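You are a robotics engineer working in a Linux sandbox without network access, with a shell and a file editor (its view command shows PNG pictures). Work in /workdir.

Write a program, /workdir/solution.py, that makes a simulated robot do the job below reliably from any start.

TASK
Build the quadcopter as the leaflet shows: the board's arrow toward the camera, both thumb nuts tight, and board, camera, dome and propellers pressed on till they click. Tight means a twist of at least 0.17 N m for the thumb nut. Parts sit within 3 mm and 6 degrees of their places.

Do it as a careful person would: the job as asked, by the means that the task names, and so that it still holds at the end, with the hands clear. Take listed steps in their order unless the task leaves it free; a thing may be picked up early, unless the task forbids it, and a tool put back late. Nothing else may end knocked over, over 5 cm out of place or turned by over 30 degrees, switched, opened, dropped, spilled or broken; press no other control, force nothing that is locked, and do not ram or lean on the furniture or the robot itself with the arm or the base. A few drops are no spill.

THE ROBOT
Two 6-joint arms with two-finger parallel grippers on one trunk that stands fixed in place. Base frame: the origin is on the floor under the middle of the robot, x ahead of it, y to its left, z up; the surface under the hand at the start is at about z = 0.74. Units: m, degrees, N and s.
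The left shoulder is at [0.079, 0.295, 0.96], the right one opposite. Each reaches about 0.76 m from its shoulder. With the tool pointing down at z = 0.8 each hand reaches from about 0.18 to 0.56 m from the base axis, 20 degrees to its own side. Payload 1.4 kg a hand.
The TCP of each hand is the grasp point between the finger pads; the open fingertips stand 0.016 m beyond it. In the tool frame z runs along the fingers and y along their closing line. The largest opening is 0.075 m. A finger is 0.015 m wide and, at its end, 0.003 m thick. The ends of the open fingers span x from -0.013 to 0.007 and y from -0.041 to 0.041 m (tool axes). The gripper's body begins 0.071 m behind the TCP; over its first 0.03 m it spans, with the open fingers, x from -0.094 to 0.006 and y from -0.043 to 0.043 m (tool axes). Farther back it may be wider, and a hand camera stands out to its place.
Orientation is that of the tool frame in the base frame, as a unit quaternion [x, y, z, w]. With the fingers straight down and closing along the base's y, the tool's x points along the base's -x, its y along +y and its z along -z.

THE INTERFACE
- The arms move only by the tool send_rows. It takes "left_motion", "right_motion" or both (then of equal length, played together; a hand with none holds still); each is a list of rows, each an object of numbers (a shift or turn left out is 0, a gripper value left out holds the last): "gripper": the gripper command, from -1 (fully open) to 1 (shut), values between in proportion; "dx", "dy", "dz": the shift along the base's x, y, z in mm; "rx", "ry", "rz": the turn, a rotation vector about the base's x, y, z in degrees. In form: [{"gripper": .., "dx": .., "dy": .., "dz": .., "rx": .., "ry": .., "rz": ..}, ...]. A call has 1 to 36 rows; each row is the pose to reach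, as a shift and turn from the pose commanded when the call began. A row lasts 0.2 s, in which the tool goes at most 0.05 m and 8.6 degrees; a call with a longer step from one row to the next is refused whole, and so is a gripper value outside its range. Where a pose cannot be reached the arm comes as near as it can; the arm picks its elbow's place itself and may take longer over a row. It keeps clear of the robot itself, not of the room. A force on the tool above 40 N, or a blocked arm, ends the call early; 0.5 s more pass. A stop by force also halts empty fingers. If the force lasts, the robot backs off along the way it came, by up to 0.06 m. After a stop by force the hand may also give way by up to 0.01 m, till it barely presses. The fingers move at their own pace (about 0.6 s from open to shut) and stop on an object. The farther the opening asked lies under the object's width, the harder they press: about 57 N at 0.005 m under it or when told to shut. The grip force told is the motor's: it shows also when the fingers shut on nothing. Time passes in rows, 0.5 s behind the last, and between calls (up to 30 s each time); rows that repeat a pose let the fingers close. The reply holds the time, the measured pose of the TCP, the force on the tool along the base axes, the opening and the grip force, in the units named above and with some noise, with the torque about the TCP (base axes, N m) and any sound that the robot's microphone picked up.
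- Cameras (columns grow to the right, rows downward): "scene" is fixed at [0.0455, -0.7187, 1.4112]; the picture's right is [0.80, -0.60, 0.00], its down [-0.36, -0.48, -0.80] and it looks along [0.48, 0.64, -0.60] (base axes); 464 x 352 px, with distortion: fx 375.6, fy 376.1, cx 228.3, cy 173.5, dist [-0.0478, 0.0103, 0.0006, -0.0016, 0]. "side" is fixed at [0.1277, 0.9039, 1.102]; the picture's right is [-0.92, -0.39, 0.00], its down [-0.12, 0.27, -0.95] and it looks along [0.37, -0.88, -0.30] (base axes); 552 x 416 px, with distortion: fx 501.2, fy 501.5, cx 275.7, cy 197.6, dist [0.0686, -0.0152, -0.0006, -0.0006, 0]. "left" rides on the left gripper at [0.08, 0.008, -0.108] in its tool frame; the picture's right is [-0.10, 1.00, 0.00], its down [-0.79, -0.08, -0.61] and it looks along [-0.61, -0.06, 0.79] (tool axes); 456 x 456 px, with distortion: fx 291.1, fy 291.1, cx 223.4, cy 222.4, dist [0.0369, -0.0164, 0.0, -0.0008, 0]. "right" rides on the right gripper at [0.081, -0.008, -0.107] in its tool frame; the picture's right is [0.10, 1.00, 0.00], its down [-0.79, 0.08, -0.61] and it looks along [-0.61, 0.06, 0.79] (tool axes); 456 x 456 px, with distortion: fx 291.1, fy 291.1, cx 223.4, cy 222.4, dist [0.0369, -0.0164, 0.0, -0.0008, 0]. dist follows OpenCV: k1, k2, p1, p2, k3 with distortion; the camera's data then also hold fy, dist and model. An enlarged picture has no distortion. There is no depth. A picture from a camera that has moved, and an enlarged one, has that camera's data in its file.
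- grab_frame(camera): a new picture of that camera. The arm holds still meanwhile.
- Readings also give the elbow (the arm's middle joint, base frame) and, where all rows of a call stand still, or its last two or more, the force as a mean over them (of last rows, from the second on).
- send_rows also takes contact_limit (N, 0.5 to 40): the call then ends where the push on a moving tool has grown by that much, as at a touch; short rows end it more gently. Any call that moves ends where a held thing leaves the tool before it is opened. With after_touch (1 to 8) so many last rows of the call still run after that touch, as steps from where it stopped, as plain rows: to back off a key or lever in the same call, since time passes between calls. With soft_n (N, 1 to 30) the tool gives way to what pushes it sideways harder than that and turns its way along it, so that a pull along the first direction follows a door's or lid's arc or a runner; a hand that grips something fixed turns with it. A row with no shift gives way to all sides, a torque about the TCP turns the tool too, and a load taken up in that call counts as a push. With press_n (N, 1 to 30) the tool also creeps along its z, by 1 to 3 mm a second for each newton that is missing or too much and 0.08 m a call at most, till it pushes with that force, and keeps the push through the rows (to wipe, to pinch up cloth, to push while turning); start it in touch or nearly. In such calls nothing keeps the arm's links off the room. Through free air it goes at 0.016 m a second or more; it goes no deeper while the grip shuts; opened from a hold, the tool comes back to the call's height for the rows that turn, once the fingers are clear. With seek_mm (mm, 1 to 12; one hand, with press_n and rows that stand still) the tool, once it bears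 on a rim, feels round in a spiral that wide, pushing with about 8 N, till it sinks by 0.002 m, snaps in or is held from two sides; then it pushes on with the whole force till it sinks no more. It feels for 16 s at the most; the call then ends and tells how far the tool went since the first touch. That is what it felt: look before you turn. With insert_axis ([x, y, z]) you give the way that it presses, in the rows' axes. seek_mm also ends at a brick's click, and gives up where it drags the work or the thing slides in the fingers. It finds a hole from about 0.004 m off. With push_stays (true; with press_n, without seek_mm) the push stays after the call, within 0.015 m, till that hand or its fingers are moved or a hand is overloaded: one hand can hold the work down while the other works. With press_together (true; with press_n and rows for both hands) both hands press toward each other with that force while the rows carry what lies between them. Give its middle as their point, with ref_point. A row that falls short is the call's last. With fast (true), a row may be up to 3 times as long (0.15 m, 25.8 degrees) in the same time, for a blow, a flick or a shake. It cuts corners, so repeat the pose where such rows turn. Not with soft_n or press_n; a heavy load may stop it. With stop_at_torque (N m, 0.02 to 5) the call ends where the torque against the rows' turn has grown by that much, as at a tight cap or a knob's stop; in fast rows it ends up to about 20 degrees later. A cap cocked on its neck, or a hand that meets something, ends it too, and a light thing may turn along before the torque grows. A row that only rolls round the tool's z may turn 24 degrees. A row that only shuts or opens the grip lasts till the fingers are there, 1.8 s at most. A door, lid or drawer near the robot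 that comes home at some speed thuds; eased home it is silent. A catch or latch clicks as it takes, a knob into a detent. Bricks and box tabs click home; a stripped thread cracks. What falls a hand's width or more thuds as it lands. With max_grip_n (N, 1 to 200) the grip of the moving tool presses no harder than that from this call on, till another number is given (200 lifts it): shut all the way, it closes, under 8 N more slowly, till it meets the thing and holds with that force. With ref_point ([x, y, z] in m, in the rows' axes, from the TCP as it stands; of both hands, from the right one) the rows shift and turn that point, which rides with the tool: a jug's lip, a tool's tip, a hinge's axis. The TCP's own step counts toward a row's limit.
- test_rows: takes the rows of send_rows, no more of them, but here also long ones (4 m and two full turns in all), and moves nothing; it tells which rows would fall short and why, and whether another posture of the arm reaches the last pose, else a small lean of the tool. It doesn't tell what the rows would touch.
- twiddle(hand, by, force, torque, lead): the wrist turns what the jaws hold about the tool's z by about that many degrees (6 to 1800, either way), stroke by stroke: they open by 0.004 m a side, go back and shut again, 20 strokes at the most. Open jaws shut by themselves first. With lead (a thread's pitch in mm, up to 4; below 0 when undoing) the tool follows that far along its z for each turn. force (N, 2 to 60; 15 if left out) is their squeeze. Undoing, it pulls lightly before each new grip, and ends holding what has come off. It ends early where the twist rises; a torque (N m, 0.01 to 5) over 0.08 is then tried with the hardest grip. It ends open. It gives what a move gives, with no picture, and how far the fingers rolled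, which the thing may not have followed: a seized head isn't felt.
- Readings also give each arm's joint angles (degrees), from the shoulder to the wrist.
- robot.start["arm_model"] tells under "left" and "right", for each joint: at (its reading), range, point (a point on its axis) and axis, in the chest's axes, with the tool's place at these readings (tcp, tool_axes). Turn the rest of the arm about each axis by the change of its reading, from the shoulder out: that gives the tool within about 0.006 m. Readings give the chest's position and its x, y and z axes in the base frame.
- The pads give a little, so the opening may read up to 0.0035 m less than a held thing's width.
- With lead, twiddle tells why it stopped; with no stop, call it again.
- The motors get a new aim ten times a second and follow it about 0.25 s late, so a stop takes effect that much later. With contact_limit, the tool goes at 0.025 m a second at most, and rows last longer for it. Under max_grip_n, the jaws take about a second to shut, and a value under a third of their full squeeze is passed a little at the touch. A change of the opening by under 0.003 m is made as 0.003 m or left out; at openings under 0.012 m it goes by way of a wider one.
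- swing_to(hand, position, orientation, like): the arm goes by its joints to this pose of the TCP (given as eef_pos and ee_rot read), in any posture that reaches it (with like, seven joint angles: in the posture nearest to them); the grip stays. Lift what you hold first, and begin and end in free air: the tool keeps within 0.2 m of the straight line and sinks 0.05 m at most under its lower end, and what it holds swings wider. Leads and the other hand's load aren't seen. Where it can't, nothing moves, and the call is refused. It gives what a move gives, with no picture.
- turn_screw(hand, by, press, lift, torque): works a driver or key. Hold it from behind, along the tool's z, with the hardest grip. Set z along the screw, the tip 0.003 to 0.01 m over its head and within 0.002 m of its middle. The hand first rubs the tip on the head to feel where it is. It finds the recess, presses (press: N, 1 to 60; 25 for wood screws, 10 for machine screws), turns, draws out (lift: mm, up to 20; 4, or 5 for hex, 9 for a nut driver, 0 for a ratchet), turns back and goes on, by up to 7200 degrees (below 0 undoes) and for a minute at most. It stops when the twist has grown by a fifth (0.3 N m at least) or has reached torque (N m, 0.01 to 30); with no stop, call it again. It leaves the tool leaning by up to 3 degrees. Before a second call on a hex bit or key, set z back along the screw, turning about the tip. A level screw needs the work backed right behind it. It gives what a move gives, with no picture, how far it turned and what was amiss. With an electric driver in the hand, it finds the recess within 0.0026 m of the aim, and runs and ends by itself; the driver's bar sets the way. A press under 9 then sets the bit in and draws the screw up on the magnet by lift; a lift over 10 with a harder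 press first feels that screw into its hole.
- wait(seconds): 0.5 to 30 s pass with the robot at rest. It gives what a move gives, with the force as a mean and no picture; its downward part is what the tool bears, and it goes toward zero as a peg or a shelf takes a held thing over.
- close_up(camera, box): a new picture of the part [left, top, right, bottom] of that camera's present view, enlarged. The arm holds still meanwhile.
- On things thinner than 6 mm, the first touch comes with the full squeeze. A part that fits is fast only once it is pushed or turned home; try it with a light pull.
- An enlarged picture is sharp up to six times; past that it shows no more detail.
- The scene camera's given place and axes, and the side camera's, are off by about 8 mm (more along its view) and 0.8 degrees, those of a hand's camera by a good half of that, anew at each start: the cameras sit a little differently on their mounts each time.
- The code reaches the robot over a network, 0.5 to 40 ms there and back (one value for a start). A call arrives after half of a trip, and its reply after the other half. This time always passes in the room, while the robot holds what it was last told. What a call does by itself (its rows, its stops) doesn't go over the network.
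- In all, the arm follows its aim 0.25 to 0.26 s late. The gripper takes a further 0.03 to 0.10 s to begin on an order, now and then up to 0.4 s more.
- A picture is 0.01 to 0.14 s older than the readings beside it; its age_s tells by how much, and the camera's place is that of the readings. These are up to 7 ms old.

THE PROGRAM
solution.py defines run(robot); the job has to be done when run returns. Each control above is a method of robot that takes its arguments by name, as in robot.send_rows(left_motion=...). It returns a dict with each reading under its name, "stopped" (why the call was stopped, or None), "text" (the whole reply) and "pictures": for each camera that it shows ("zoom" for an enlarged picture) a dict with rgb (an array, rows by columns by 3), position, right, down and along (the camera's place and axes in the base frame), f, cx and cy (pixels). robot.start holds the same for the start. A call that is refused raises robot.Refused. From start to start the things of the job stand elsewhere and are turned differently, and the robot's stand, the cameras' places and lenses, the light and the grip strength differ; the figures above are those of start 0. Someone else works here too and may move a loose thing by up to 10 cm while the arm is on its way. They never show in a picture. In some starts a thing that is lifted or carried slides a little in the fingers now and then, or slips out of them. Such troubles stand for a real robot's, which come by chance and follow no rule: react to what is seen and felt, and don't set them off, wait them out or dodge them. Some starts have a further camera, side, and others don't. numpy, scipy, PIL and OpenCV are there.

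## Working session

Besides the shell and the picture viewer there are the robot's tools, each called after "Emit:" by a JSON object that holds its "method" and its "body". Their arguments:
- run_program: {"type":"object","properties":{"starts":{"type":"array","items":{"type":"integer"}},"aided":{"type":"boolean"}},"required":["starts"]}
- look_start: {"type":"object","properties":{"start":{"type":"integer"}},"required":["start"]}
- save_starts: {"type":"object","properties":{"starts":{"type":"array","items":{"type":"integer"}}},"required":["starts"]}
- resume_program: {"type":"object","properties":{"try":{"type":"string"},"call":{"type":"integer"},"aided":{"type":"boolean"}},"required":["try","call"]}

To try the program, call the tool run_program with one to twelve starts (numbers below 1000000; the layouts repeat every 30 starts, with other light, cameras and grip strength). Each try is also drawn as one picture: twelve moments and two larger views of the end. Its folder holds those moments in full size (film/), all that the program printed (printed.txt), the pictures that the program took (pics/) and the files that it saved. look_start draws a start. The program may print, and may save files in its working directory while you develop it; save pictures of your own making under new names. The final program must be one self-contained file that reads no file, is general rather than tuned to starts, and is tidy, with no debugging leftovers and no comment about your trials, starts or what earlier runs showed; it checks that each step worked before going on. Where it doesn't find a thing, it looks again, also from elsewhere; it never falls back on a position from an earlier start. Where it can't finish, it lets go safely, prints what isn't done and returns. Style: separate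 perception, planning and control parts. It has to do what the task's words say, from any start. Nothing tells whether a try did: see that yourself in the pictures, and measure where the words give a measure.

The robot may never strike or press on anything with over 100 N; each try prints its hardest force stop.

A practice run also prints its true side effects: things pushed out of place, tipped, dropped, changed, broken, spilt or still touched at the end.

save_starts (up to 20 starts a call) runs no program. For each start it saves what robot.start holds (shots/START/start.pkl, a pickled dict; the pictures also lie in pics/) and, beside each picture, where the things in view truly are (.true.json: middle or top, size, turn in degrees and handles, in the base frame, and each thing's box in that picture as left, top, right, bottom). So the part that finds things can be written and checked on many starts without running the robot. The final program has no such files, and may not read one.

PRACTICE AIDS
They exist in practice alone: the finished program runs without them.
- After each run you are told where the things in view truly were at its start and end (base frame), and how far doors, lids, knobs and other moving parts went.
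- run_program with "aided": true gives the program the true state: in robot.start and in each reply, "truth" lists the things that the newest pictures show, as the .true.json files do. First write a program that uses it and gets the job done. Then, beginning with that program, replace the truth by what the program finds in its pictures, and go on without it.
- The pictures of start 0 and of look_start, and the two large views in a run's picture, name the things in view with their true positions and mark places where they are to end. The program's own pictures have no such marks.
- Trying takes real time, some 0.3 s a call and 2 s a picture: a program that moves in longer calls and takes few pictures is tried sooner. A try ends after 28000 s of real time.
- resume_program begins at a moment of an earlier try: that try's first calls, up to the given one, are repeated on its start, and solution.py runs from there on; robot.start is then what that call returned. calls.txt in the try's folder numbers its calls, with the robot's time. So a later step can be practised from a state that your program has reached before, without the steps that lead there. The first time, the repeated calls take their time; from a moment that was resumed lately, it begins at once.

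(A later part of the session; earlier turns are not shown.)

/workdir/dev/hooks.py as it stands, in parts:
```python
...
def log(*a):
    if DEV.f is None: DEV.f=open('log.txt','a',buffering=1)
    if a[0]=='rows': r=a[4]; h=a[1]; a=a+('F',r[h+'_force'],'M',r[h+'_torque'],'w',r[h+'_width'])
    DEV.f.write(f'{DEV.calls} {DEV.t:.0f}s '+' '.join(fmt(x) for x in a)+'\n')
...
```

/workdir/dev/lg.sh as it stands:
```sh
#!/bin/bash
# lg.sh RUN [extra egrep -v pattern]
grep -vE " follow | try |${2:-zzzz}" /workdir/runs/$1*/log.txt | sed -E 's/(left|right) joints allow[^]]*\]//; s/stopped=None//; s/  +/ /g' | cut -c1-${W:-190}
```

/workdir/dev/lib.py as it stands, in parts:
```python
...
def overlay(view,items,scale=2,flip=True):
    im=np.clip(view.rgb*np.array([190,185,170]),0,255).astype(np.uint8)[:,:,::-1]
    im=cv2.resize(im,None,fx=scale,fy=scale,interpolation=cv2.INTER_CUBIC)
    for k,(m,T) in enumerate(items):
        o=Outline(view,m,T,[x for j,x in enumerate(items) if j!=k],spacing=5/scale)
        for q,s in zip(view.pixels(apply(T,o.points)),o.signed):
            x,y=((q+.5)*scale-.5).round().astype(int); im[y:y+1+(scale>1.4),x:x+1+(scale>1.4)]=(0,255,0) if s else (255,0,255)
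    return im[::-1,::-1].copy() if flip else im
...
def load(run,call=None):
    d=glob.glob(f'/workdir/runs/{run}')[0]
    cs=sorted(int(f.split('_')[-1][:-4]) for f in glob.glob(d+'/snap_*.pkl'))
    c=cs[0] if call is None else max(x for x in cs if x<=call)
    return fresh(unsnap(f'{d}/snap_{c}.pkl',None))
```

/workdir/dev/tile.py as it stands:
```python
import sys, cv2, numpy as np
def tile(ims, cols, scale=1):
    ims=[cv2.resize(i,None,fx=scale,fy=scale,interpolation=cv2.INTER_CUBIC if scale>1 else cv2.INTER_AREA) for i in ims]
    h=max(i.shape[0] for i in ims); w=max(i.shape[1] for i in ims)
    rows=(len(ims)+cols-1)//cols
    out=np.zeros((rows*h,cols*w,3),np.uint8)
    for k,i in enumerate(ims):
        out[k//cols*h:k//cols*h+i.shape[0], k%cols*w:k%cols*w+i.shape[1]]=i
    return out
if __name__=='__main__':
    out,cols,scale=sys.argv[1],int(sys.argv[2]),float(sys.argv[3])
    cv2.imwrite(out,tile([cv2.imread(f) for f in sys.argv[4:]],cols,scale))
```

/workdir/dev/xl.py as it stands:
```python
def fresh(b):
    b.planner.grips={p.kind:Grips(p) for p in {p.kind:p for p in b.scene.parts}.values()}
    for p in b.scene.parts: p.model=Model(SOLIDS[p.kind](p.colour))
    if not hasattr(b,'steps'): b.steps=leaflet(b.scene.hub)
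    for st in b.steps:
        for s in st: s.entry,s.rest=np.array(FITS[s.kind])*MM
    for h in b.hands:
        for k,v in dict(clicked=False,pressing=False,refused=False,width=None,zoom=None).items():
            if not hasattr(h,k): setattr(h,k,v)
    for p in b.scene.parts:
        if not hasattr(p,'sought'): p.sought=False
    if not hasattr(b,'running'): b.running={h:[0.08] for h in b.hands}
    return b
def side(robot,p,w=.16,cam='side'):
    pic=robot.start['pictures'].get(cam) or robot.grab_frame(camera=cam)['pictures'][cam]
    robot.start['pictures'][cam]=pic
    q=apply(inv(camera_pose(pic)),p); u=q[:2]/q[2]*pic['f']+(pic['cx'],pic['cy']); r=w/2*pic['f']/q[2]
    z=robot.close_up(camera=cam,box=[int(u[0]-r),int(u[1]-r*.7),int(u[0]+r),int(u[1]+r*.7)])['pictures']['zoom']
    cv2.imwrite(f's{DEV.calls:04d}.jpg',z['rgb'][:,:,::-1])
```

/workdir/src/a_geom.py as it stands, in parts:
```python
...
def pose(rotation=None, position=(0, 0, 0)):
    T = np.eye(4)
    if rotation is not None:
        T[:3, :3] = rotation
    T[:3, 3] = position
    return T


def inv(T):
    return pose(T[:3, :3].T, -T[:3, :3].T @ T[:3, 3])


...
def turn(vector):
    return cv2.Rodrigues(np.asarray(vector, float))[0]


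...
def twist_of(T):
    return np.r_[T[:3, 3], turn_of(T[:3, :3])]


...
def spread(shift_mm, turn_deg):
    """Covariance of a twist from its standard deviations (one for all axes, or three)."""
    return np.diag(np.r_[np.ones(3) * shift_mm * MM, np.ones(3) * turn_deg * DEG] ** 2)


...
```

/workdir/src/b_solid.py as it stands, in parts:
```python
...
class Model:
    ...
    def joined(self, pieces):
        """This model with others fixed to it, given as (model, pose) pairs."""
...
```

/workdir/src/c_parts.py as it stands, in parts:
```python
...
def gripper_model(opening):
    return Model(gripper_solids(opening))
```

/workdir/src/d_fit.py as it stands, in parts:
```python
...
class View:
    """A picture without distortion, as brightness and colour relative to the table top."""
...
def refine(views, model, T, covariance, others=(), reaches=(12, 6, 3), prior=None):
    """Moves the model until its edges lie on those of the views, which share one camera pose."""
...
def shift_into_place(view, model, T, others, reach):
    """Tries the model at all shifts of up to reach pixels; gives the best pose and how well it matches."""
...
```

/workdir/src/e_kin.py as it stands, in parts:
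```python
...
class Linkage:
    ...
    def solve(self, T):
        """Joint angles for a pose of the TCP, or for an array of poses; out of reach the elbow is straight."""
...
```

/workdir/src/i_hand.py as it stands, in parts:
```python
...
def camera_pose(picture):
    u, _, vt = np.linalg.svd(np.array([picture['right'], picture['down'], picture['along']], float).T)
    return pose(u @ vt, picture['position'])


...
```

```bash
cd /workdir && python3 - <<'E'
import json,glob,numpy as np
for run in ['031_start31','031_start33','031_start40','031_start41','031_start42','031_start35']:
    calls=[l.split() for l in open(f'runs/{run}/calls.txt')]
    pc=[c for c in calls if c and c[-1] in('grab_frame','close_up')]
    fs=sorted(glob.glob(f'runs/{run}/pics/*.json'),key=lambda f:int(f.split('/')[-1].split('_')[0]))
    fs=[f for f in fs if 'true' not in f and not f.split('/')[-1].startswith('000')]
    js=[json.load(open(f)) for f in fs]
    ages=np.array([j.get('age_s',np.nan) for j in js],float)
    print(run,np.nanpercentile(ages,[0,50,90,100]))
    if run=='031_start31':
        for c,j,f in zip(pc,js,fs):
            if 150<=int(c[0])<=165: print(c,f,j.get('age_s'),j['position'],j['along'])
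E
grep -E "^159 " runs/031_start31/log.txt | cut -c1-200; grep -E "^59[0-4] " runs/031_start41/log.txt | cut -c1-200
```

```text
031_start31 [0.012 0.029 0.043 0.047]
['150', '273.0', 's', 'grab_frame'] runs/031_start31/pics/180_right.json 0.029 [0.4129, -0.0441, 0.923] [0.7037, 0.469, -0.5336]
['151', '276.7', 's', 'close_up'] runs/031_start31/pics/181_zoom.json 0.037 [0.4132, -0.0444, 0.9234] [0.7041, 0.4699, -0.5324]
['153', '277.6', 's', 'close_up'] runs/031_start31/pics/183_zoom.json 0.039 [0.4135, -0.0435, 0.9127] [0.7047, 0.463, -0.5376]
['159', '284.7', 's', 'grab_frame'] runs/031_start31/pics/190_right.json 0.039 [0.3332, -0.0982, 0.9982] [0.5945, 0.5226, -0.6111]
['160', '285.9', 's', 'close_up'] runs/031_start31/pics/191_zoom.json 0.018 [0.3347, -0.0974, 1.0] [0.5971, 0.5281, -0.6038]
['163', '298.3', 's', 'grab_frame'] runs/031_start31/pics/195_left.json 0.018 [0.3495, 0.0927, 1.005] [0.506, -0.4797, -0.7169]
['164', '299.2', 's', 'close_up'] runs/031_start31/pics/196_zoom.json 0.013 [0.3495, 0.0928, 1.0051] [0.5056, -0.4808, -0.7164]
['165', '299.6', 's', 'close_up'] runs/031_start31/pics/197_zoom.json 0.039 [0.3495, 0.0928, 1.0051] [0.5056, -0.4808, -0.7164]
031_start33 [0.015 0.031 0.045 0.048]
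031_start40 [0.013 0.029 0.043 0.046]
031_start41 [0.097  0.114  0.1278 0.132 ]
031_start42 [0.023 0.04  0.053 0.057]
031_start35 [0.022 0.04  0.053 0.056]
159 285s follow right black plate 0.26 3.72 0.10 115.20 0.31 [ 0.41 -0.05  0.14  0.02 -0.06 -0.08]
159 285s moved? 0.61 [-21.17  -5.29  -0.36  -0.03   0.51  -2.83]
159 285s follow right teal battery 1.00 2.62 0.17 73.00 14.14 [-0.16 -2.74  2.55  0.01  0.02 -0.1 ]
159 285s moved? 0.35 [-9.24 -6.01 -0.14  0.14  0.15 -1.94]
159 285s LOST teal battery
159 285s follow right white dome 0.34 2.46 0.23 5.60 0.11 [-0.17 -0.26 -0.18 -0.01  0.02 -0.19]
159 285s follow right white arm 1.00 2.45 0.20 109.40 8.07 [-0.74  2.37 -1.47  0.08 -0.04 -0.08]
159 285s moved? 0.23 [ 31.29 -10.02   0.52  -0.     0.03  -7.01]
159 285s LOST white arm
159 285s follow right yellow guard 0.37 2.05 0.08 70.40 0.98 [ 0.89  0.61 -0.82  0.08 -0.03  0.03]
159 285s moved? 0.20 [-5.89 19.77 -0.24  0.07  0.04 12.55]
159 285s follow right blue prop 0.97 2.42 0.26 43.20 21.44 [-1.54  2.88  4.81  0.55  0.12  0.09]
159 285s moved? 0.47 [-14.58 -35.66  -0.72  -0.06   0.01  -4.03]
159 285s follow right orange prop 0.97 2.40 0.05 32.40 0.29 [-0.42  0.34  0.62  0.06  0.02  0.02]
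159 285s moved? 0.33 [ -3.09 -41.58  -1.05  -0.05  -0.02   5.15]
159 285s try right teal battery [ 57.06 -10.08  73.98] 93.32 0.61 0.60 65.00 0.85 1.00
590 705s rows right 1 {} stopped=None  right joints allow a turn about the tool's z of=[0.0, -110.0] F [2.1, 0.0, -0.9] M [0.03, -0.08, -0.05] w 0.02
591 707s rows right 7 {} stopped=None  right joints allow a turn about the tool's z of=[100.0, -130.0] F [8.1, 0.3, -1.5] M [0.0, 0.1, 0.05] w 0.02
592 707s follow right yellow guard 0.68 4.75 0.05 316.40 0.98 [ 0.54  0.47  0.7   0.05 -0.14  0.04]
592 707s moved? 0.14 [23.95 12.44  0.22  0.01 -0.1  15.01]
592 707s LOST yellow guard
592 707s try right yellow guard [ 64.5  -37.51  74.01] -72.47 0.35 0.24 296.60 0.35 1.00
592 707s try right yellow guard [ 70.3  -47.04  74.04] 151.31 0.29 0.22 151.80 0.38 0.83
593 707s held purple nut 0.85 109.40 [-2.53  0.77 -0.54  1.3  -0.37 -2.58] free 0.86 [-2.37  0.76 -0.64  1.51 -0.36 -2.73]
594 710s rows right 3 {} stopped=None  right joints allow a turn about the tool's z of=[110.0, -130.0] F [-8.5, -2.4, 2.2] M [0.03, -0.01, 0.11] w 0.02
```

```bash
cd /workdir && grep -E "^(149|15[0-3]|17[0-4]) " runs/031_start31/log.txt | cut -c1-170; grep -E "^(15[4-8]|161) .*rows" runs/031_start31/log.txt | sed -E 's/stopped in row 3 \(right hand\)=.*measured one//' | cut -c1-330;  grep -E "^(33[1-9]) " runs/031_start31/log.txt | cut -c1-170
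```

```text
149 273s rows right 17 {} stopped=None  right joints allow a turn about the tool's z of=[110.0, -130.0] F [-12.2, -8.4, -1.3] M [0.05, -0.04, 0.07] w 0.02
150 273s follow right grey hub 0.26 5.84 0.86 296.20 6.68 [-1.06  1.58  1.56  0.02 -0.15 -0.08]
150 273s follow right teal battery 0.71 3.21 0.87 48.00 0.90 [ 0.17 -0.26  0.39  0.14  0.12  0.26]
150 273s follow right white dome 1.00 3.14 0.77 20.00 0.27 [ 0.41  0.06  0.17  0.01 -0.01  2.2 ]
150 273s follow right yellow guard 1.00 2.32 0.82 272.60 0.66 [-0.15 -0.23 -0.58  0.18 -0.04 -0.06]
150 273s follow right yellow guard 0.97 1.56 0.84 214.80 0.74 [-0.05 -0.23 -0.33  0.14  0.29 -0.05]
150 273s try right white arm [70.14 13.51 74.  ] 173.51 0.35 0.40 59.00 0.66 0.80
150 273s try right white arm [53.73 37.16 73.99] 14.20 0.41 0.45 28.00 0.65 0.34
150 273s try right white arm [65.95 46.75 73.99] 167.55 0.45 0.37 59.60 0.78 0.95
150 273s try right white arm [65.2  -8.96 73.99] 139.41 0.32 0.45 41.80 0.54 0.23
150 273s try right white arm [87.39 -7.13 74.01] 107.15 0.42 0.49 40.60 0.82 0.55
150 273s try right white arm [72.42 43.45 74.01] 178.36 0.46 0.50 13.00 0.68 0.27
150 273s try right white arm [87.25 -1.87 74.02] 86.62 0.34 0.48 78.20 0.85 0.90
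150 273s try right white arm [64.74 35.39 73.98] -22.03 0.29 0.33 77.00 0.76 0.98
151 273s follow right grey hub 0.26 4.73 0.87 391.60 0.19 [ 0.05 -0.06  0.11 -0.15 -0.12 -0.07]
152 278s rows right 1 {} stopped=None  right joints allow a turn about the tool's z of=[110.0, -130.0] F [-11.4, -8.8, -1.0] M [0.08, -0.02, 0.11] w 0.02
153 278s follow right grey hub 0.26 4.52 0.87 407.60 0.97 [-0.01 -0.09 -0.4  -0.17 -0.17 -0.12]
170 312s rows right 17 {} stopped=None  right joints allow a turn about the tool's z of=[120.0, -110.0] F [-7.3, -3.9, -0.1] M [-0.01, -0.03, -0.03] w 0.02
171 312s follow right grey hub 0.22 6.25 0.86 297.60 1.24 [ 0.02 -0.42 -0.69 -0.23 -0.13 -0.02]
171 312s follow right teal battery 0.39 4.01 0.85 27.00 1.85 [ 0.21  0.63 -0.55  0.13  0.05 -0.36]
171 312s follow right white dome 1.00 3.06 0.79 22.40 0.29 [-0.12 -0.46  0.03  0.01 -0.01  3.02]
171 312s follow right yellow guard 1.00 2.05 0.82 265.00 0.33 [ 0.03 -0.05 -0.33 -0.01 -0.1  -0.08]
171 312s follow right yellow guard 1.00 1.42 0.81 213.60 0.39 [ 0.06 -0.17 -0.07  0.22  0.17 -0.01]
171 312s try right white arm [66.89 45.95 74.01] 124.38 0.45 0.42 36.60 0.83 0.65
171 312s try right white arm [75.98  8.34 74.01] -74.46 0.28 0.59 35.20 0.70 0.55
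171 312s try right white arm [71.16 14.17 74.  ] 158.58 0.35 0.44 31.20 0.75 0.37
171 312s try right white arm [88.32 -0.44 74.01] 83.70 0.36 0.50 61.00 0.83 0.72
171 312s try right white arm [63.64  4.5  74.01] 93.11 0.32 0.33 116.80 0.84 0.95
172 312s follow right grey hub 0.17 5.10 0.88 387.20 0.47 [ 0.   -0.21  0.32 -0.15 -0.07  0.09]
173 317s rows right 1 {} stopped=None  right joints allow a turn about the tool's z of=[120.0, -110.0] F [6.5, 4.3, 0.0] M [-0.04, 0.03, -0.04] w 0.02
174 317s follow right grey hub 0.26 5.25 0.90 495.40 4.08 [ 0.69  0.68  0.42 -0.02 -0.05 -0.07]
154 279s rows right 4 {} stopped=None  right joints allow a turn about the tool's z of=[110.0, -130.0] F [10.8, 9.0, -0.6] M [-0.05, 0.06, -0.04] w 0.02
155 280s rows right 1 {} stopped=None  right joints allow a turn about the tool's z of=[110.0, -130.0] F [2.1, 2.3, 1.0] M [0.01, 0.04, -0.02] w 0.01
156 282s rows right 3 {} stopped=stopped in row 3 (right hand): the held thing left the tool; the commanded pose is now the measured one  right joints allow a turn about the tool's z of=[110.0, -130.0]  F [3.7, 2.1, 1.3] M [0.0, 0.06, -0.01] w 0.00
158 285s rows right 4 {} stopped=None  right joints allow a turn about the tool's z of=[120.0, -120.0] F [6.3, 5.2, 1.8] M [-0.09, 0.07, 0.0] w 0.07
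161 295s rows right 14 {} stopped=None  right joints allow a turn about the tool's z of=[140.0, -110.0] F [6.6, -2.2, 2.3] M [0.0, -0.06, -0.1] w 0.07
331 525s rows right 3 {} stopped=stopped in row 3 (right hand): the held thing left the tool; the commanded pose is now the measured one  right joints allow a turn about 
331 525s SETBACK the right hand was stopped
331 525s SNAP 331
333 528s rows right 8 {} stopped=None  right joints allow a turn about the tool's z of=[120.0, -120.0] F [-5.9, 0.1, -2.1] M [0.03, -0.06, 0.06] w 0.07
334 528s follow right orange prop 0.35 3.59 0.89 31.80 1.04 [-0.12  0.45 -0.01  0.06 -0.01 -0.42]
334 528s follow right blue prop 0.62 2.94 0.88 54.20 0.15 [ 0.01 -0.05  0.18  0.03 -0.01 -0.12]
334 528s follow right black plate 0.90 1.85 0.86 149.40 1.00 [ 0.57  0.07 -0.34 -0.09 -0.05 -0.09]
334 528s follow right yellow guard 1.00 1.50 0.79 203.40 0.41 [ 0.21  0.12  0.22 -0.1  -0.04 -0.16]
334 528s follow right yellow guard 0.63 1.44 0.79 129.20 0.63 [ 0.31 -0.01 -0.13 -0.05  0.06 -0.17]
334 528s follow right white dome 0.88 1.63 0.78 10.00 0.21 [ 0.33 -0.24 -0.04  0.02  0.01 -2.55]
334 528s try right red arm [ 37.12 -32.52  74.02] -136.64 0.62 0.88 177.00 0.88 1.00
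335 528s confirm red arm 0.88 592.40 (0.91 1.00) 1.14
335 528s try right white arm [69.6  11.   74.01] -104.47 0.40 0.60 13.00 0.60 0.39
335 528s try right white arm [ 37.22 -41.02  74.  ] 5.80 0.55 0.81 143.60 0.95 0.65
335 528s try right white arm [40.37 -8.13 74.  ] -119.66 0.32 0.33 46.40 0.87 0.54
335 528s SNAP 335
335 528s MOVE red arm right 0.56 tilt 0.00 [ 37.15 -32.47] [31.33 -8.56] -135.44 seat
336 533s rows right 3 {} stopped=None  right joints allow a turn about the tool's z of=[140.0, -100.0] F [1.8, 0.9, 1.7] M [-0.06, 0.06, -0.06] w 0.04
337 533s follow right orange prop 0.66 4.01 0.88 73.60 1.43 [-0.56  0.26 -0.31 -0.06 -0.16 -0.3 ]
337 533s follow right red arm 0.96 2.82 0.89 185.20 1.39 [ 0.58  0.3   0.16 -0.01  0.25  0.07]
337 533s follow right blue prop 0.71 2.96 0.90 70.40 0.20 [-0.21 -0.08  0.06 -0.02 -0.02 -0.02]
337 533s follow right black plate 0.55 2.02 0.79 122.40 0.44 [ 0.17  0.21 -0.13 -0.18  0.11 -0.02]
337 533s follow right yellow guard 0.35 1.54 0.78 52.60 0.61 [-0.06  0.08  0.33  0.28  0.03 -0.01]
337 533s follow right white dome 0.32 1.75 0.69 4.40 0.39 [ 0.32 -0.12  0.62  0.07 -0.01 -3.71]
337 533s try right white arm [ 37.13 -41.01  73.99] 5.89 0.47 0.82 188.80 0.96 0.61
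337 533s try right white arm [ 52.93 -10.07  74.  ] 149.04 0.29 0.56 6.40 0.13 0.06
337 533s try right white arm [62.76  3.95 73.99] 118.02 0.34 0.36 22.00 0.76 0.29
338 533s follow right red arm 0.96 6.98 0.87 538.00 1.19 [ 0.23 -0.25  0.61 -0.12  0.13  0.01]
339 537s rows right 1 {} stopped=None  right joints allow a turn about the tool's z of=[140.0, -100.0] F [5.2, 0.5, -0.2] M [-0.01, 0.02, -0.07] w 0.04
```

```bash
cd /workdir && export OMP_NUM_THREADS=1 OPENBLAS_NUM_THREADS=1 && python3 - <<'E'
exec(open('/workdir/dev/lib.py').read())
b=load('031_start31',156); h=b.hands[1]; sc=b.scene
from PIL import Image
for n in ('190_right',):
    j=json.load(open(f'runs/031_start31/pics/{n}.json')); j['rgb']=np.array(Image.open(f'runs/031_start31/pics/{n}.png').convert('RGB'))
    print({k:v for k,v in j.items() if k!='rgb'})
    h.read=camera_pose(j)@inv(h.told_mount); print(h.angles)
    v=View(j,h.white); cam=h.T@h.mount
    loose=[p for p in sc.parts if p.state=='loose' and p.kind in('battery','arm','prop','guard','plate')]
    M=loose[0].model.joined([(p.model,inv(loose[0].T)@p.T) for p in loose[1:]]); T0=inv(cam)@loose[0].T
    g=[(gripper_model(0.075),inv(h.mount))]
    best=None
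    for dx in (-20,0,20):
      for dy in (-20,0,20):
        T=pose(turn([dy/291,dx/291,0]))@T0
        T=shift_into_place(v,M,T,g,25)[0]
        f=refine([v],M,T,spread(40,6),g,(24,16,12,8,5,3))
        if best is None or f.score>best.score: best=f
    true_cam=loose[0].T@inv(best.T); print(best.score,best.count,'tool error (base)',(true_cam@inv(h.mount))[:3,3]*1000-h.T[:3,3]*1000,twist_of(inv(h.T)@true_cam@inv(h.mount))/U)
    print('q est',h.linkage.solve(h.T),'q true',h.linkage.solve(true_cam@inv(h.mount)))
    cv2.imwrite('v/a.png',np.hstack([overlay(v,[(M,T0)]+g,1.5,False),overlay(v,[(M,best.T)]+g,1.5,False)]))
E
```

```text
{'position': [0.3332, -0.0982, 0.9982], 'right': [-0.6586, 0.7525, 0.0029], 'down': [0.4614, 0.4008, 0.7915], 'along': [0.5945, 0.5226, -0.6111], 'f': 291.1, 'cx': 223.4, 'cy': 222.4, 'fy': 291.1, 'dist': [0.0369, -0.0164, 0.0, -0.0008, 0], 'model': 'radial', 'age_s': 0.039}
[37.03 36.05 71.3  58.08 -1.32  1.53]
0.8127913433347217 403.0000000000001 tool error (base) [10.19  5.67 11.38] [-13.45  -1.59  -9.06   0.05  -2.58   0.15]
q est [37.46 39.94 65.76 63.74  0.24  0.59] q true [37.27 40.06 63.05 63.75  0.28  0.53]
```

View /workdir/v/a.png

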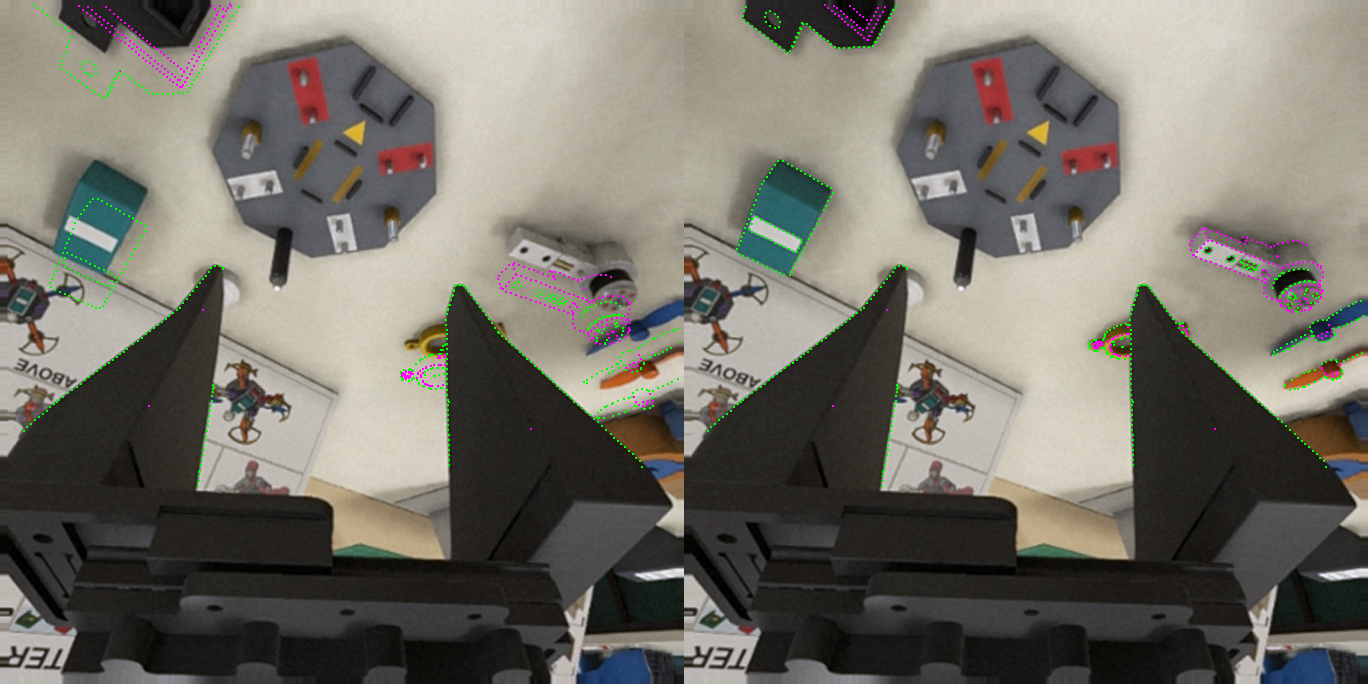

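```bash
cd /workdir; for s in 31 35 38; do echo "== $s"; grep -E " try .* white arm" runs/031_start$s/log.txt | sed -E 's/\[ */[/; s/  +/ /g; s/ \]/]/' | awk '$12>0.56 && $14>0.4 {x=substr($7,2); k=sprintf("%d,%d",x/3,$8/3); n[k]++; if($12*($13>100?1:$13/100)>b[k]){b[k]=$12*($13>100?1:$13/100); l[k]=$0}} END{for(k in n) print n[k], l[k]}' | sort -k13,13nr | head -12; grep -c "confirm white arm" runs/031_start$s/log.txt; done
```

```text
== 31
4 337 533s try right white arm [37.13 -41.01 73.99] 5.89 0.47 0.82 188.80 0.96 0.61
2 20 17s try left white arm [38.81 21.37 74.01] 110.08 0.60 0.80 100.00 0.92 1.00
1 489 766s try right white arm [70.38 -11.27 74.] 147.82 0.33 0.69 12.60 0.86 0.54
4 523 829s try right white arm [74.6 -8.49 74.] -120.02 0.34 0.63 19.60 0.77 0.47
1 335 528s try right white arm [69.6 11. 74.01] -104.47 0.40 0.60 13.00 0.60 0.39
1 447 673s try right white arm [87.31 16.78 74.] -42.61 0.33 0.60 32.00 0.74 0.62
1 450 679s try right white arm [87.14 9.24 74.01] -146.80 0.34 0.60 43.60 0.72 1.00
1 65 93s try left white arm [88.18 -12.85 74.02] 138.90 0.47 0.60 32.60 0.76 1.00
1 115 205s try right white arm [86.82 17.08 74.02] -128.16 0.36 0.59 38.40 0.73 0.96
1 430 636s try left white arm [83.41 -10.81 73.99] 69.18 0.31 0.59 37.60 0.76 0.73
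1 507 796s try left white arm [66.89 -9.97 74.01] 119.51 0.37 0.59 11.40 0.95 0.36
2 171 312s try right white arm [75.98 8.34 74.01] -74.46 0.28 0.59 35.20 0.70 0.55
9
== 35
1 136 296s try right white arm [53.72 -29.53 74.01] 12.78 0.60 0.82 102.00 0.81 0.96
4 63 121s try left white arm [38.65 11.03 74.] -61.34 0.64 0.76 134.60 0.84 1.00
1 36 51s try right white arm [55.44 -35.55 73.98] 82.01 0.33 0.62 35.40 0.59 0.30
2
== 38
18 293 441s try left white arm [39.68 51.28 73.99] -101.51 0.60 0.80 157.80 0.85 0.69
1 10 8s try left white arm [44.34 -1.18 74.02] 75.30 0.68 0.74 116.00 0.93 0.85
1 567 879s try right white arm [70.08 -77.62 74.02] 75.07 0.30 0.71 2.80 0.73 0.15
2 273 402s try right white arm [71.6 19.09 74.01] 144.89 0.34 0.68 24.00 0.82 0.41
1 463 690s try left white arm [72.04 36.73 74.] -159.68 0.31 0.63 27.20 0.50 0.69
1 399 573s try left white arm [71.82 36.57 74.] 28.12 0.28 0.60 23.20 0.50 0.47
1 393 560s try left white arm [73.36 34.5 74.] -145.82 0.35 0.59 23.60 0.75 0.60
1 129 224s try left white arm [81.02 43.71 74.04] 103.97 0.45 0.58 14.40 0.64 0.31
1 275 407s try right white arm [78.27 23.93 74.01] 44.19 0.33 0.57 15.60 0.57 0.32
1
```

```bash
cd /workdir && W=150 dev/lg.sh 031_start33 " rows |TURN|moved" | awk '$1>=1025 && $1<=1090' | cut -c1-150; W=150 dev/lg.sh 031_start33 " rows |TURN|moved" | awk '$1>=1216 && $1<=1268' | grep -v " held " | cut -c1-150
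```

```text
1025 1268s misfit orange prop 0.68 215.00 [ 0.6 -0.09 -0.11 0.43 -1.37 0.53]
1025 1268s SNAP 1025
1025 1268s MOVE teal battery left 0.17 tilt 0.00 [43.85 19.88] [35.05 0.63] 86.47 seat
1033 1279s take error [-0.25 0.07 0.58 0.1 -0.36 0.01]
1034 1280s gripped teal battery 36.70 36.70
1036 1281s held teal battery 0.87 268.00 [ 0.01 0.26 0.02 -0.06 -0.02 -0.06] free 0.87 [ 0.01 0.27 0.03 -0.06 -0.03 -0.06]
1039 1283s held teal battery 0.87 237.00 [ 0.06 -0.61 -1.62 -3.12 -0.02 0.15] free 0.90 [-0.02 -0.75 -2.09 -2.83 0.1 0.1 ]
1040 1283s held teal battery 0.89 238.00 [ 0.04 -0.61 -1.65 -3.08 0.03 0.16] free 0.91 [-0.06 -0.74 -2.09 -2.8 0.17 0.09]
1043 1286s held teal battery 0.89 241.00 [ 0.04 -0.6 -1.63 -3.1 0.03 0.17] free 0.91 [-0.06 -0.73 -2.08 -2.82 0.16 0.1 ]
1045 1290s held teal battery 0.88 240.00 [ 0.03 -0.66 -1.62 -3.24 0.04 0.16] free 0.90 [-0.04 -0.79 -2.1 -2.92 0.14 0.11]
1045 1290s HOVER teal battery [ 1. 1.56 14.09 -0.01 -0.11 0.09]
1046 1292s TAP 4.27 [ 0.7 1.61 13.38 -0.07 -0.2 0.15]
1047 1292s held teal battery 0.88 239.00 [ 0.03 -0.67 -1.63 -3.24 0.05 0.16] free 0.90 [-0.05 -0.8 -2.1 -2.92 0.15 0.11]
1047 1292s SEEN teal battery [ 0.88 1.49 13.58 -0.03 -0.16 0.06]
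1050 1294s held teal battery 0.89 239.00 [ 0.04 -0.63 -1.64 -3.16 0.03 0.17] free 0.91 [-0.05 -0.76 -2.09 -2.87 0.16 0.1 ]
1050 1294s HOVER teal battery [ 0.44 0.21 16.2 0.08 -0.15 0. ]
1051 1296s TAP 6.68 [ 0.83 0.95 13.47 0.01 -0.09 0.04]
1052 1296s held teal battery 0.84 253.00 [ 0.04 -0.64 -1.61 -3.24 0.03 0.15] free 0.91 [-0.03 -0.79 -2.1 -2.94 0.11 0.12]
1052 1296s SEEN teal battery [ 0.74 0.62 13.1 0.22 -0.01 -0.06]
1055 1298s held teal battery 0.91 236.00 [ 0.01 -0.03 -0.01 -0.01 -0.03 0.01] free 0.91 [ 0.01 -0.03 0.01 -0.04 -0.02 0.01]
1055 1298s HOVER teal battery [ 1.44 1.41 13.52 0.18 -0.22 0.17]
1056 1300s TAP 4.00 [ 0.26 1.5 13.11 -0.12 0.07 0.17]
1057 1300s held teal battery 0.91 236.00 [ 0.01 -0.05 -0.01 -0.03 -0.03 0.01] free 0.91 [ 0. -0.05 0. -0.06 -0.01 0.01]
1057 1300s SEEN teal battery [ 1.35 1.17 13.16 -0.08 0.04 0.26]
1060 1302s held teal battery 0.91 237.00 [ 0.02 -0.02 -0.01 0.01 -0.08 0.01] free 0.91 [ 0.02 -0.03 0. -0.01 -0.08 0.01]
1060 1302s HOVER teal battery [-0.43 -2.06 16.83 -0.58 0.28 0.07]
1061 1304s TAP 6.97 [ 0.65 -0.04 13.47 -0.44 0.23 0.01]
1062 1304s held teal battery 0.91 238.00 [-0. 0.03 0.02 0.12 -0.01 0.01] free 0.91 [ 0. 0.04 0.03 0.13 -0.01 0.01]
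1062 1304s SEEN teal battery [ 0.8 -0.11 13.34 -0.27 0.27 0.05]
1065 1306s held teal battery 0.90 238.00 [ 0. 0.03 0.01 0.13 -0.02 0. ] free 0.90 [-0. 0.04 0.03 0.12 -0.01 0. ]
1065 1306s HOVER teal battery [ 0.73 0.2 15.88 0.03 -0.12 0.01]
1066 1308s TAP 6.02 [ 1.05 0.59 13.38 0.04 -0.15 0.05]
1067 1308s held teal battery 0.91 238.00 [-0.01 0.04 0.02 0.17 -0.01 -0.01] free 0.91 [-0.01 0.04 0.02 0.18 -0.01 -0.01]
1067 1308s SEEN teal battery [ 1.15 0.76 13.04 0.08 -0.1 -0. ]
1070 1310s held teal battery 0.91 238.00 [ 0. 0.04 0.03 0.17 -0.03 0. ] free 0.91 [ 0. 0.05 0.03 0.17 -0.03 0. ]
1070 1310s HOVER teal battery [ 1.23 0.11 14.53 0.26 -0.17 0.14]
1071 1312s TAP 4.82 [ 0.36 -0.52 12.66 -0.16 -0.03 0.08]
1072 1312s held teal battery 0.91 239.00 [ 0.03 0.05 0.03 0.21 -0.07 0.01] free 0.91 [ 0.03 0.05 0.06 0.19 -0.07 0.01]
1072 1312s SEEN teal battery [ 0.62 -0.14 12.85 -0.02 -0.11 0.07]
1075 1315s held teal battery 0.91 239.00 [ 0.02 0.06 0.05 0.2 -0.05 0. ] free 0.91 [ 0.03 0.06 0.07 0.19 -0.08 0.01]
1075 1315s HOVER teal battery [ 1.26 0.88 14.1 0.16 -0.21 0.02]
1076 1317s TAP 4.33 [ 0.65 0.89 13.25 -0.12 -0.06 -0.06]
1077 1317s held teal battery 0.91 238.00 [ 0.02 0.06 0.04 0.21 -0.06 0.01] free 0.91 [ 0.04 0.06 0.05 0.21 -0.1 0.02]
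1077 1317s SEEN teal battery [ 0.95 0.49 12.97 -0.03 -0.08 0.04]
1080 1319s held teal battery 0.91 238.00 [ 0.03 0.03 0.05 0.13 -0.09 0. ] free 0.91 [ 0.04 0.03 0.07 0.13 -0.11 0.01]
1080 1319s HOVER teal battery [ 1.09 0.56 13.47 0.04 -0.08 0.03]
1081 1321s TAP 3.67 [ 1.75 -0.2 13.34 -0.07 0.13 0.25]
1082 1321s held teal battery 0.91 238.00 [ 0.03 0.03 0.05 0.14 -0.09 0.01] free 0.91 [ 0.05 0.04 0.07 0.14 -0.12 0.01]
1082 1321s SEEN teal battery [ 1.11 0.39 13.07 -0.03 0.15 0.11]
1083 1323s SETBACK the teal battery does not go in
1084 1324s SNAP 1084
1084 1324s MOVE teal battery left 0.48 tilt 2.66 [34.79 1.21] [45. 22.] 90.00 aside
1087 1327s held teal battery 0.86 236.00 [-0.06 -0.14 -0.03 -0.04 0.06 0.04] free 0.86 [-0.07 -0.14 -0.04 -0.03 0.08 0.03]
1089 1329s held teal battery 0.82 237.00 [-0.08 -0.1 -0.03 0.01 0.1 0.05] free 0.82 [-0.09 -0.1 -0.05 0.03 0.13 0.04]
1216 1439s SETBACK the teal battery does not go in
1217 1440s SNAP 1217
1217 1440s MOVE teal battery left 0.49 tilt 0.51 [34.59 0.88] [45. 22.] 90.00 aside
1226 1449s SNAP 1226
1226 1449s MOVE teal battery left 0.13 tilt 0.00 [44.98 21.97] [34.89 0.43] 85.75 seat
1232 1454s take error [-1.75 0.77 -2.2 0.06 -0.27 -0.02]
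1233 1454s gripped teal battery 36.40 36.70
1244 1464s HOVER teal battery [ 1.57 0.92 14.08 0.26 -0.13 0.16]
1245 1466s TAP 4.48 [ 1.31 1.07 12.9 0.12 -0.27 0.09]
1246 1466s SEEN teal battery [ 1.52 0.81 12.92 0.17 -0.23 0.22]
1249 1468s HOVER teal battery [ 1.03 -0.02 13.95 -0.03 -0.05 0.19]
1250 1470s TAP 4.02 [ 1.96 -0.77 13.09 -0.08 -0.02 0.06]
1251 1470s SEEN teal battery [ 1.03 -0.2 12.99 -0.03 0.04 0.01]
1254 1473s HOVER teal battery [-0.08 -0.94 15.84 -0.21 0.13 -0.07]
1255 1475s TAP 6.37 [ 0.06 1.03 13.09 -0.14 -0.03 -0.23]
1256 1475s SEEN teal battery [ 0.96 0.28 13.18 -0.11 -0.03 -0.07]
1259 1477s HOVER teal battery [-0.43 -0.39 16.55 0.02 -0.05 0.09]
1260 1479s TAP 6.68 [ 0.39 0.49 5.38 0.13 -0.25 0.1 ]
1261 1480s TAP -2.50 [ 0.59 -0.21 0.41 0.12 -0.14 0.1 ]
1262 1480s SEEN teal battery [-0. 0.34 0.36 0.04 -0.07 0.2 ]
1266 1483s misfit teal battery 0.95 247.00 [-0.16 0.51 0.96 -0.08 0.22 0.12]
1266 1483s SNAP 1266
1266 1483s MOVE white dome left 0.92 tilt 8.00 [34.99 17.92] [40.84 0.05] -3.61 seat
```

```bash
cd /workdir && python3 - <<'E'
import re,glob,collections,numpy as np
res=collections.defaultdict(list)
for f in sorted(glob.glob('runs/031*/log.txt')):
    cur=None
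    for l in open(f):
        m=re.match(r'(\d+) \S+ MOVE (\w+) (\w+) (\w+)',l)
        if m: cur=[]; res[m[3]].append((f[14:16],m[1],cur))
        m=re.match(r'\d+ \S+ (HOVER|SEEN) \w+ \w+ \[(.*)\]',l)
        if m: cur.append((m[1],[float(x) for x in m[2].split()]))
for k,v in res.items():
    v=[x for x in v if x[2]]
    if not v: continue
    n=[sum(t=='SEEN' for t,_ in c) for _,_,c in v]
    print(k,'taps',n)
    for s,call,c in v:
        seen=[e for t,e in c if t=='SEEN']
        if len(seen)>3 and k!='battery': print('   ',s,call,' '.join(f'({e[0]:.1f},{e[1]:.1f},{e[2]:.0f})' for e in seen))
    last=np.array([[e for t,e in c if t=='SEEN'][-1] for _,_,c in v]); print('   last mean',last[:,:3].mean(0).round(2),'sd',last[:,:3].std(0).round(2))
    hv=np.array([[e for t,e in c if t=='HOVER'][0] for _,_,c in v]); print('   first hover mean',hv[:,:3].mean(0).round(2),'sd',hv[:,:3].std(0).round(2))
E
```

```text
board taps [1, 1, 1, 3, 1, 5, 1]
    41 183 (0.8,-0.8,3) (-0.7,-0.2,3) (1.0,1.8,3) (0.8,-0.4,3) (0.1,0.1,1)
   last mean [0.12 0.17 1.11] sd [0.31 0.08 0.14]
   first hover mean [ 0.35 -0.55  8.35] sd [0.65 0.77 1.02]
camera taps [3, 1, 2, 2, 2, 3, 3]
   last mean [-0.1   0.31  1.51] sd [0.14 0.36 0.35]
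   first hover mean [-0.07 -0.39  8.82] sd [0.79 0.63 1.23]
plate taps [1, 1, 1, 2, 1]
   last mean [0.04 0.21 0.66] sd [0.54 0.5  0.44]
   first hover mean [-0.41 -0.38 22.12] sd [0.7  0.91 0.92]
nut taps [1, 2, 1, 1, 1, 8, 2, 1, 1, 1, 3]
    40 562 (3.0,-0.0,14) (4.0,1.9,14) (2.6,1.6,13) (1.6,0.5,13) (1.4,-0.1,12) (2.4,1.3,13) (1.2,-0.0,12) (1.3,0.3,13)
   last mean [ 0.25 -0.13  6.76] sd [0.45 0.38 1.94]
   first hover mean [ 1.01 -0.55 18.3 ] sd [1.07 0.61 1.03]
arm taps [1, 2, 2, 1, 2, 2, 1, 1, 1, 1, 2, 1, 1, 1, 4, 1, 1, 1, 2, 1, 1, 1, 1, 1, 1]
    40 264 (1.5,3.0,11) (0.9,2.3,11) (1.3,3.2,11) (0.5,0.5,0)
   last mean [-0.06  0.03  0.14] sd [0.29 0.44 0.33]
   first hover mean [ 0.17 -0.03 14.78] sd [0.87 1.19 1.19]
dome taps [1, 1, 2, 2, 2]
   last mean [-0.68 -0.31  1.76] sd [0.47 0.47 0.64]
   first hover mean [-0.04 -0.07 11.13] sd [0.64 1.09 1.51]
guard taps [1, 1, 1, 1, 1, 1, 1, 1, 1, 1, 1, 1, 1, 1, 1, 1, 1, 1, 1, 1]
   last mean [-0.12 -0.15  0.23] sd [0.4  0.4  0.22]
   first hover mean [ 0.21 -0.18 22.7 ] sd [0.65 1.16 0.73]
prop taps [1, 1, 1, 1, 1, 1, 8, 3, 1, 1, 1, 1, 1, 1, 1, 2, 1, 1, 2, 1, 1]
    35 931 (-0.1,-0.5,6) (-0.3,0.0,6) (-0.7,0.3,6) (-0.4,0.6,6) (-0.2,0.5,6) (-0.3,0.5,6) (-0.2,0.6,6) (0.2,-0.2,5)
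   last mean [0.17 0.11 1.45] sd [0.39 0.33 1.11]
   first hover mean [ 0.09  0.18 11.71] sd [0.92 0.79 0.86]
battery taps [8, 8, 8, 4, 8, 3, 1, 3, 1]
   last mean [ 0.28 -0.03  5.99] sd [0.78 0.92 6.35]
   first hover mean [ 0.55  1.03 14.32] sd [0.66 1.   0.88]
```

```bash
cd /workdir && W=170 dev/lg.sh 031_start35 "TURN|moved" | awk '$1>=931 && $1<=968' | sed -E 's/rows (left|right)/rows/' | cut -c1-140 | grep -vE "rows.*" | head -50; W=170 dev/lg.sh 031_start35 "TURN|moved" | awk '$1>=1000 && $1<=1040' | grep -E "MOVE|SEEN|PRESS|misfit|take" | cut -c1-150; ls runs/031_start35/o09[5-6]*
```

```text
931 1264s misfit blue prop 0.74 201.40 [-0.02 -0.4 -0.35 -0.02 0.27 0.13]
931 1264s SNAP 931
931 1264s MOVE orange prop left 1.86 tilt 0.00 [29.93 37.86] [44.17 10.19] 41.69 seat
940 1276s take error [ 0.17 0.41 0.53 0.13 0.02 -0.1 ]
941 1277s gripped orange prop 13.90 15.00
943 1278s held orange prop 0.74 158.00 [ 0.76 -0.11 -0.1 -0.14 -0.76 0.09] free 0.74 [ 0.88 -0.12 -0.24 -0.22 -0.99 0.12]
946 1281s held orange prop 0.73 156.40 [ 0.56 -0.1 0.08 -0.11 -0.64 0.01] free 0.71 [ 0.47 -0.13 0.15 -0.33 -0.48 -0.01]
947 1281s held orange prop 0.73 155.00 [ 0.58 -0.09 0.06 -0.05 -0.6 0.04] free 0.73 [ 0.34 -0.12 0.31 -0.36 -0.51 0. ]
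950 1283s held orange prop 0.70 150.40 [ 0.54 -0.11 0.12 -0.06 -0.59 -0.01] free 0.69 [ 0.35 -0.12 0.31 -0.35 -0.44 -0.01]
952 1285s held orange prop 0.71 153.60 [ 0.48 -0.05 0.14 0.04 -0.47 0.03] free 0.71 [ 0.17 -0.04 0.52 -0.22 -0.38 -0.03]
952 1285s HOVER orange prop [-0.75 -0.42 11.49 -0.12 0.05 0.08]
953 1287s TAP 1.98 [ 0.76 -0.16 6.29 0.2 -0.07 0.15]
954 1287s held orange prop 0.71 151.80 [ 0.51 -0.07 0.13 0. -0.45 0. ] free 0.70 [ 0.15 -0.03 0.53 -0.28 -0.29 -0.01]
954 1287s SEEN orange prop [-0.15 -0.54 6. 0.06 0.14 0.06]
957 1289s held orange prop 0.70 153.60 [ 0.51 -0.07 0.14 -0.02 -0.59 0.01] free 0.71 [ 0.27 -0.05 0.5 -0.28 -0.77 0.02]
957 1289s HOVER orange prop [-0.2 -0.47 11.26 0.02 0.02 0.13]
958 1291s TAP 1.62 [-0.16 -0.17 6.3 0.02 -0.14 0.13]
959 1291s held orange prop 0.71 152.20 [ 0.63 -0.1 0.03 0.02 -0.63 -0.01] free 0.72 [ 0.37 -0.1 0.31 -0.28 -0.55 0.01]
959 1291s SEEN orange prop [-0.33 0.03 5.99 0.13 -0.01 0.1 ]
962 1293s held orange prop 0.68 153.60 [ 0.49 -0.07 0.16 -0.08 -0.71 0.04] free 0.68 [ 0.02 -0.04 0.71 -0.2 -0.41 -0.09]
962 1293s HOVER orange prop [ 0.1 -0.69 10.28 -0.28 -0.07 0.08]
963 1295s TAP 0.59 [-0.89 -0.34 6.38 -0.15 -0.19 0.03]
964 1295s held orange prop 0.71 152.80 [ 0.61 -0.09 0.05 0.01 -0.63 -0.01] free 0.71 [ 0.35 -0.11 0.33 -0.37 -0.55 0.01]
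964 1295s SEEN orange prop [-0.66 0.29 6.14 -0.11 0.03 0.05]
967 1297s held orange prop 0.69 153.80 [ 0.52 -0.1 0.15 0. -0.72 -0.01] free 0.69 [ 0.29 -0.09 0.41 -0.22 -0.56 -0.06]
967 1297s HOVER orange prop [-0.32 -0.5 12.18 -0.14 -0.1 0.02]
968 1299s TAP 2.48 [ 0.11 0.52 6.39 0.07 -0.16 0.05]
1000 1326s MOVE orange prop left 1.34 tilt 0.00 [50.91 24.01] [44.1 10.11] 41.68 seat
1006 1331s take error [-0.38 -0.54 -1.7 -0.1 -0.13 0.11]
1020 1341s SEEN orange prop [0.09 0.18 5.83 0.14 0.13 0.04]
1025 1345s SEEN orange prop [-0.01 -0.39 6.24 -0.2 -0.12 0.07]
1031 1350s SEEN orange prop [ 0.8 0.64 0.24 -0.04 0.04 0.11]
1032 1354s PRESS 15 False [0.23, 0.92, 11.84] [ 1. -0.47 -1.63 -0.36 -0.06 0.18]
1033 1357s PRESS 23 True [-2.06, 2.84, 20.3] [ 1.61 -0.45 -3.63 -0.74 0.83 -0.04]
1038 1362s misfit orange prop 0.72 192.80 [ 0.73 0.73 -0.83 -0.35 -0.13 0.65]
1038 1362s MOVE orange prop right 3.23 tilt 24.00 [ 59.72 -26.84] [ 49. -28.] 0.00 aside
runs/031_start35/o0950_held.jpg
runs/031_start35/o0952_held.jpg
runs/031_start35/o0954_held.jpg
runs/031_start35/o0957_held.jpg
runs/031_start35/o0959_held.jpg
runs/031_start35/o0962_held.jpg
runs/031_start35/o0964_held.jpg
runs/031_start35/o0967_held.jpg
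runs/031_start35/o0969_held.jpg
```

```bash
cd /workdir && for a in "33 992 1000" "40 1043 1050" "31 326 336"; do set -- $a; W=400 dev/lg.sh 031_start$1 "TURN|moved" | awk -v a=$2 -v b=$3 '$1>=a && $1<=b' | sed -E "s/stopped in row . \((right|left) hand\)=.*measured one//; s/the commanded pose is now the measured one//; s/'insert_axis.*True//" | cut -c1-200; echo; done
```

```text
992 1226s rows right 12 {'press_n': 15, } F [-0.2, 0.5, 13.2] M [-0.01, 0.22, -0.06] w 0.01
992 1226s PRESS 15 False [0.26, -0.45, 11.71] [ 0.56 0.42 -0.94 0.13 -0.26 0.3 ]
993 1229s rows right 12 {'press_n': 23, } heard=snap F [-2.2, -1.9, 21.8] M [-0.05, 0.18, -0.07] w 0.01
993 1229s PRESS 23 True [-1.47, -0.78, 21.03] [ 0.91 0.64 -2.59 0.26 -0.43 0.68]
994 1232s rows right 12 {'press_n': 1, } F [0.3, -0.7, 7.0] M [-0.01, 0.15, 0.09] w 0.01
995 1233s rows right 1 {} F [-1.2, -0.2, 4.8] M [-0.07, 0.02, 0.05] w 0.02
996 1234s rows right 2 {} stopped=stopped in row 2 (right hand): the held thing left the tool;   F [0.7, -0.1, -3.0] M [0.04, -0.05, 0.02] w 0.02
996 1234s SETBACK the right hand was stopped
997 1235s rows right 2 {} F [-0.1, -0.6, -1.2] M [0.02, -0.02, 0.02] w 0.02
997 1235s SNAP 997
997 1235s MOVE orange prop right 4.82 tilt 0.00 [ 32.95 -33.87] [26.21 -7.34] 43.38 seat
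999 1240s rows right 19 {} F [2.4, 1.3, -0.4] M [-0.06, 0.04, -0.05] w 0.03

1043 1260s held orange prop 0.74 154.60 [-0.51 -0.13 -0.26 -0.67 -0.39 -0.18] free 0.74 [-0.41 -0.13 -0.43 -0.78 -0.51 -0.18]
1043 1260s SEEN orange prop [-0.78 -0.48 1.46 -0.16 -0.03 -0.14]
1044 1264s rows right 12 {'press_n': 15, } heard=snap F [-2.0, -2.4, 14.9] M [-0.08, -0.09, 0.08] w 0.01
1044 1264s PRESS 15 True [-0.76, -0.98, 13.47] [-0.23 -0.3 -2.29 -0.38 0.02 -0.25]
1045 1267s rows right 12 {'press_n': 1, } F [-0.1, -0.2, 5.7] M [-0.01, -0.13, -0.01] w 0.01
1046 1268s rows right 1 {} F [-0.2, 0.8, 4.6] M [-0.08, 0.03, -0.04] w 0.02
1047 1269s rows right 2 {} stopped=stopped in row 2 (right hand): the held thing left the tool;   F [-0.9, 0.3, -2.0] M [0.02, -0.04, -0.02] w 0.02
1047 1269s SETBACK the right hand was stopped
1048 1270s rows right 1 {} F [4.2, 5.5, -0.9] M [-0.08, 0.01, -0.07] w 0.02
1048 1270s SNAP 1048
1048 1270s MOVE teal battery left 3.98 tilt 40.00 [61.23 2.39] [51. 18.] 60.00 aside
1050 1277s rows right 11 {} F [1.6, -2.8, -0.2] M [0.05, 0.0, 0.02] w 0.07

327 522s rows right 1 {} F [0.2, -0.1, 1.7] M [0.0, 0.06, -0.04] w 0.04
329 523s rows right 3 {} F [-4.6, 0.1, 2.0] M [0.0, 0.07, -0.05] w 0.04
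329 523s take error [ 0.95 -0.16 -0.47 0.04 -0.03 0.01]
330 524s rows right 1 {} F [1.5, 0.5, 1.8] M [-0.03, 0.06, 0.0] w 0.03
330 524s gripped red arm 25.70 27.90
331 525s rows right 3 {} stopped=stopped in row 3 (right hand): the held thing left the tool;   F [-0.9, 0.0, -1.0] M [0.0, -0.03, -0.03] w 0.00
331 525s SETBACK the right hand was stopped
331 525s SNAP 331
333 528s rows right 8 {} F [-5.9, 0.1, -2.1] M [0.03, -0.06, 0.06] w 0.07
335 528s confirm red arm 0.88 592.40 (0.91 1.00) 1.14
335 528s SNAP 335
335 528s MOVE red arm right 0.56 tilt 0.00 [ 37.15 -32.47] [31.33 -8.56] -135.44 seat
336 533s rows right 3 {} F [1.8, 0.9, 1.7] M [-0.06, 0.06, -0.06] w 0.04
```

```bash
cd /workdir && grep -h " rows " runs/0[12]*/log.txt runs/03*/log.txt 2>/dev/null | sed -E 's/^[0-9]+ [0-9]+s rows (left|right) [0-9]+ \{[^}]*\} //; s/(left|right) joints allow[^]]*\]//; s/F \[.*//; s/[0-9.-]+/N/g; s/left|right/H/g' | sort | uniq -c | sort -rn | cut -c1-330 | head -20
```

```text
   5750 stopped=None   
     47 stopped=None   heard=snap 
      7 stopped=None  H hand out of reach, approached as far as the arm can=row N (row N: the arm would meet the other arm; short by N m and N degrees)  
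      6 stopped=stopped in row N (H hand): the held thing H the tool; the commanded pose is now the measured one   stopped in row N (H hand)=the held thing H the tool; the commanded pose is now the measured one 
      2 stopped=None   heard=thud, thud 
      1 stopped=None  H hand out of reach, approached as far as the arm can=row N (row N: the arm can't take that pose from this posture; short by N m and N degrees)  
      1 stopped=None   the H tool went since the first touch=[N, N, N] 
      1 stopped=None   heard=thud, thud, thud, thud 
```

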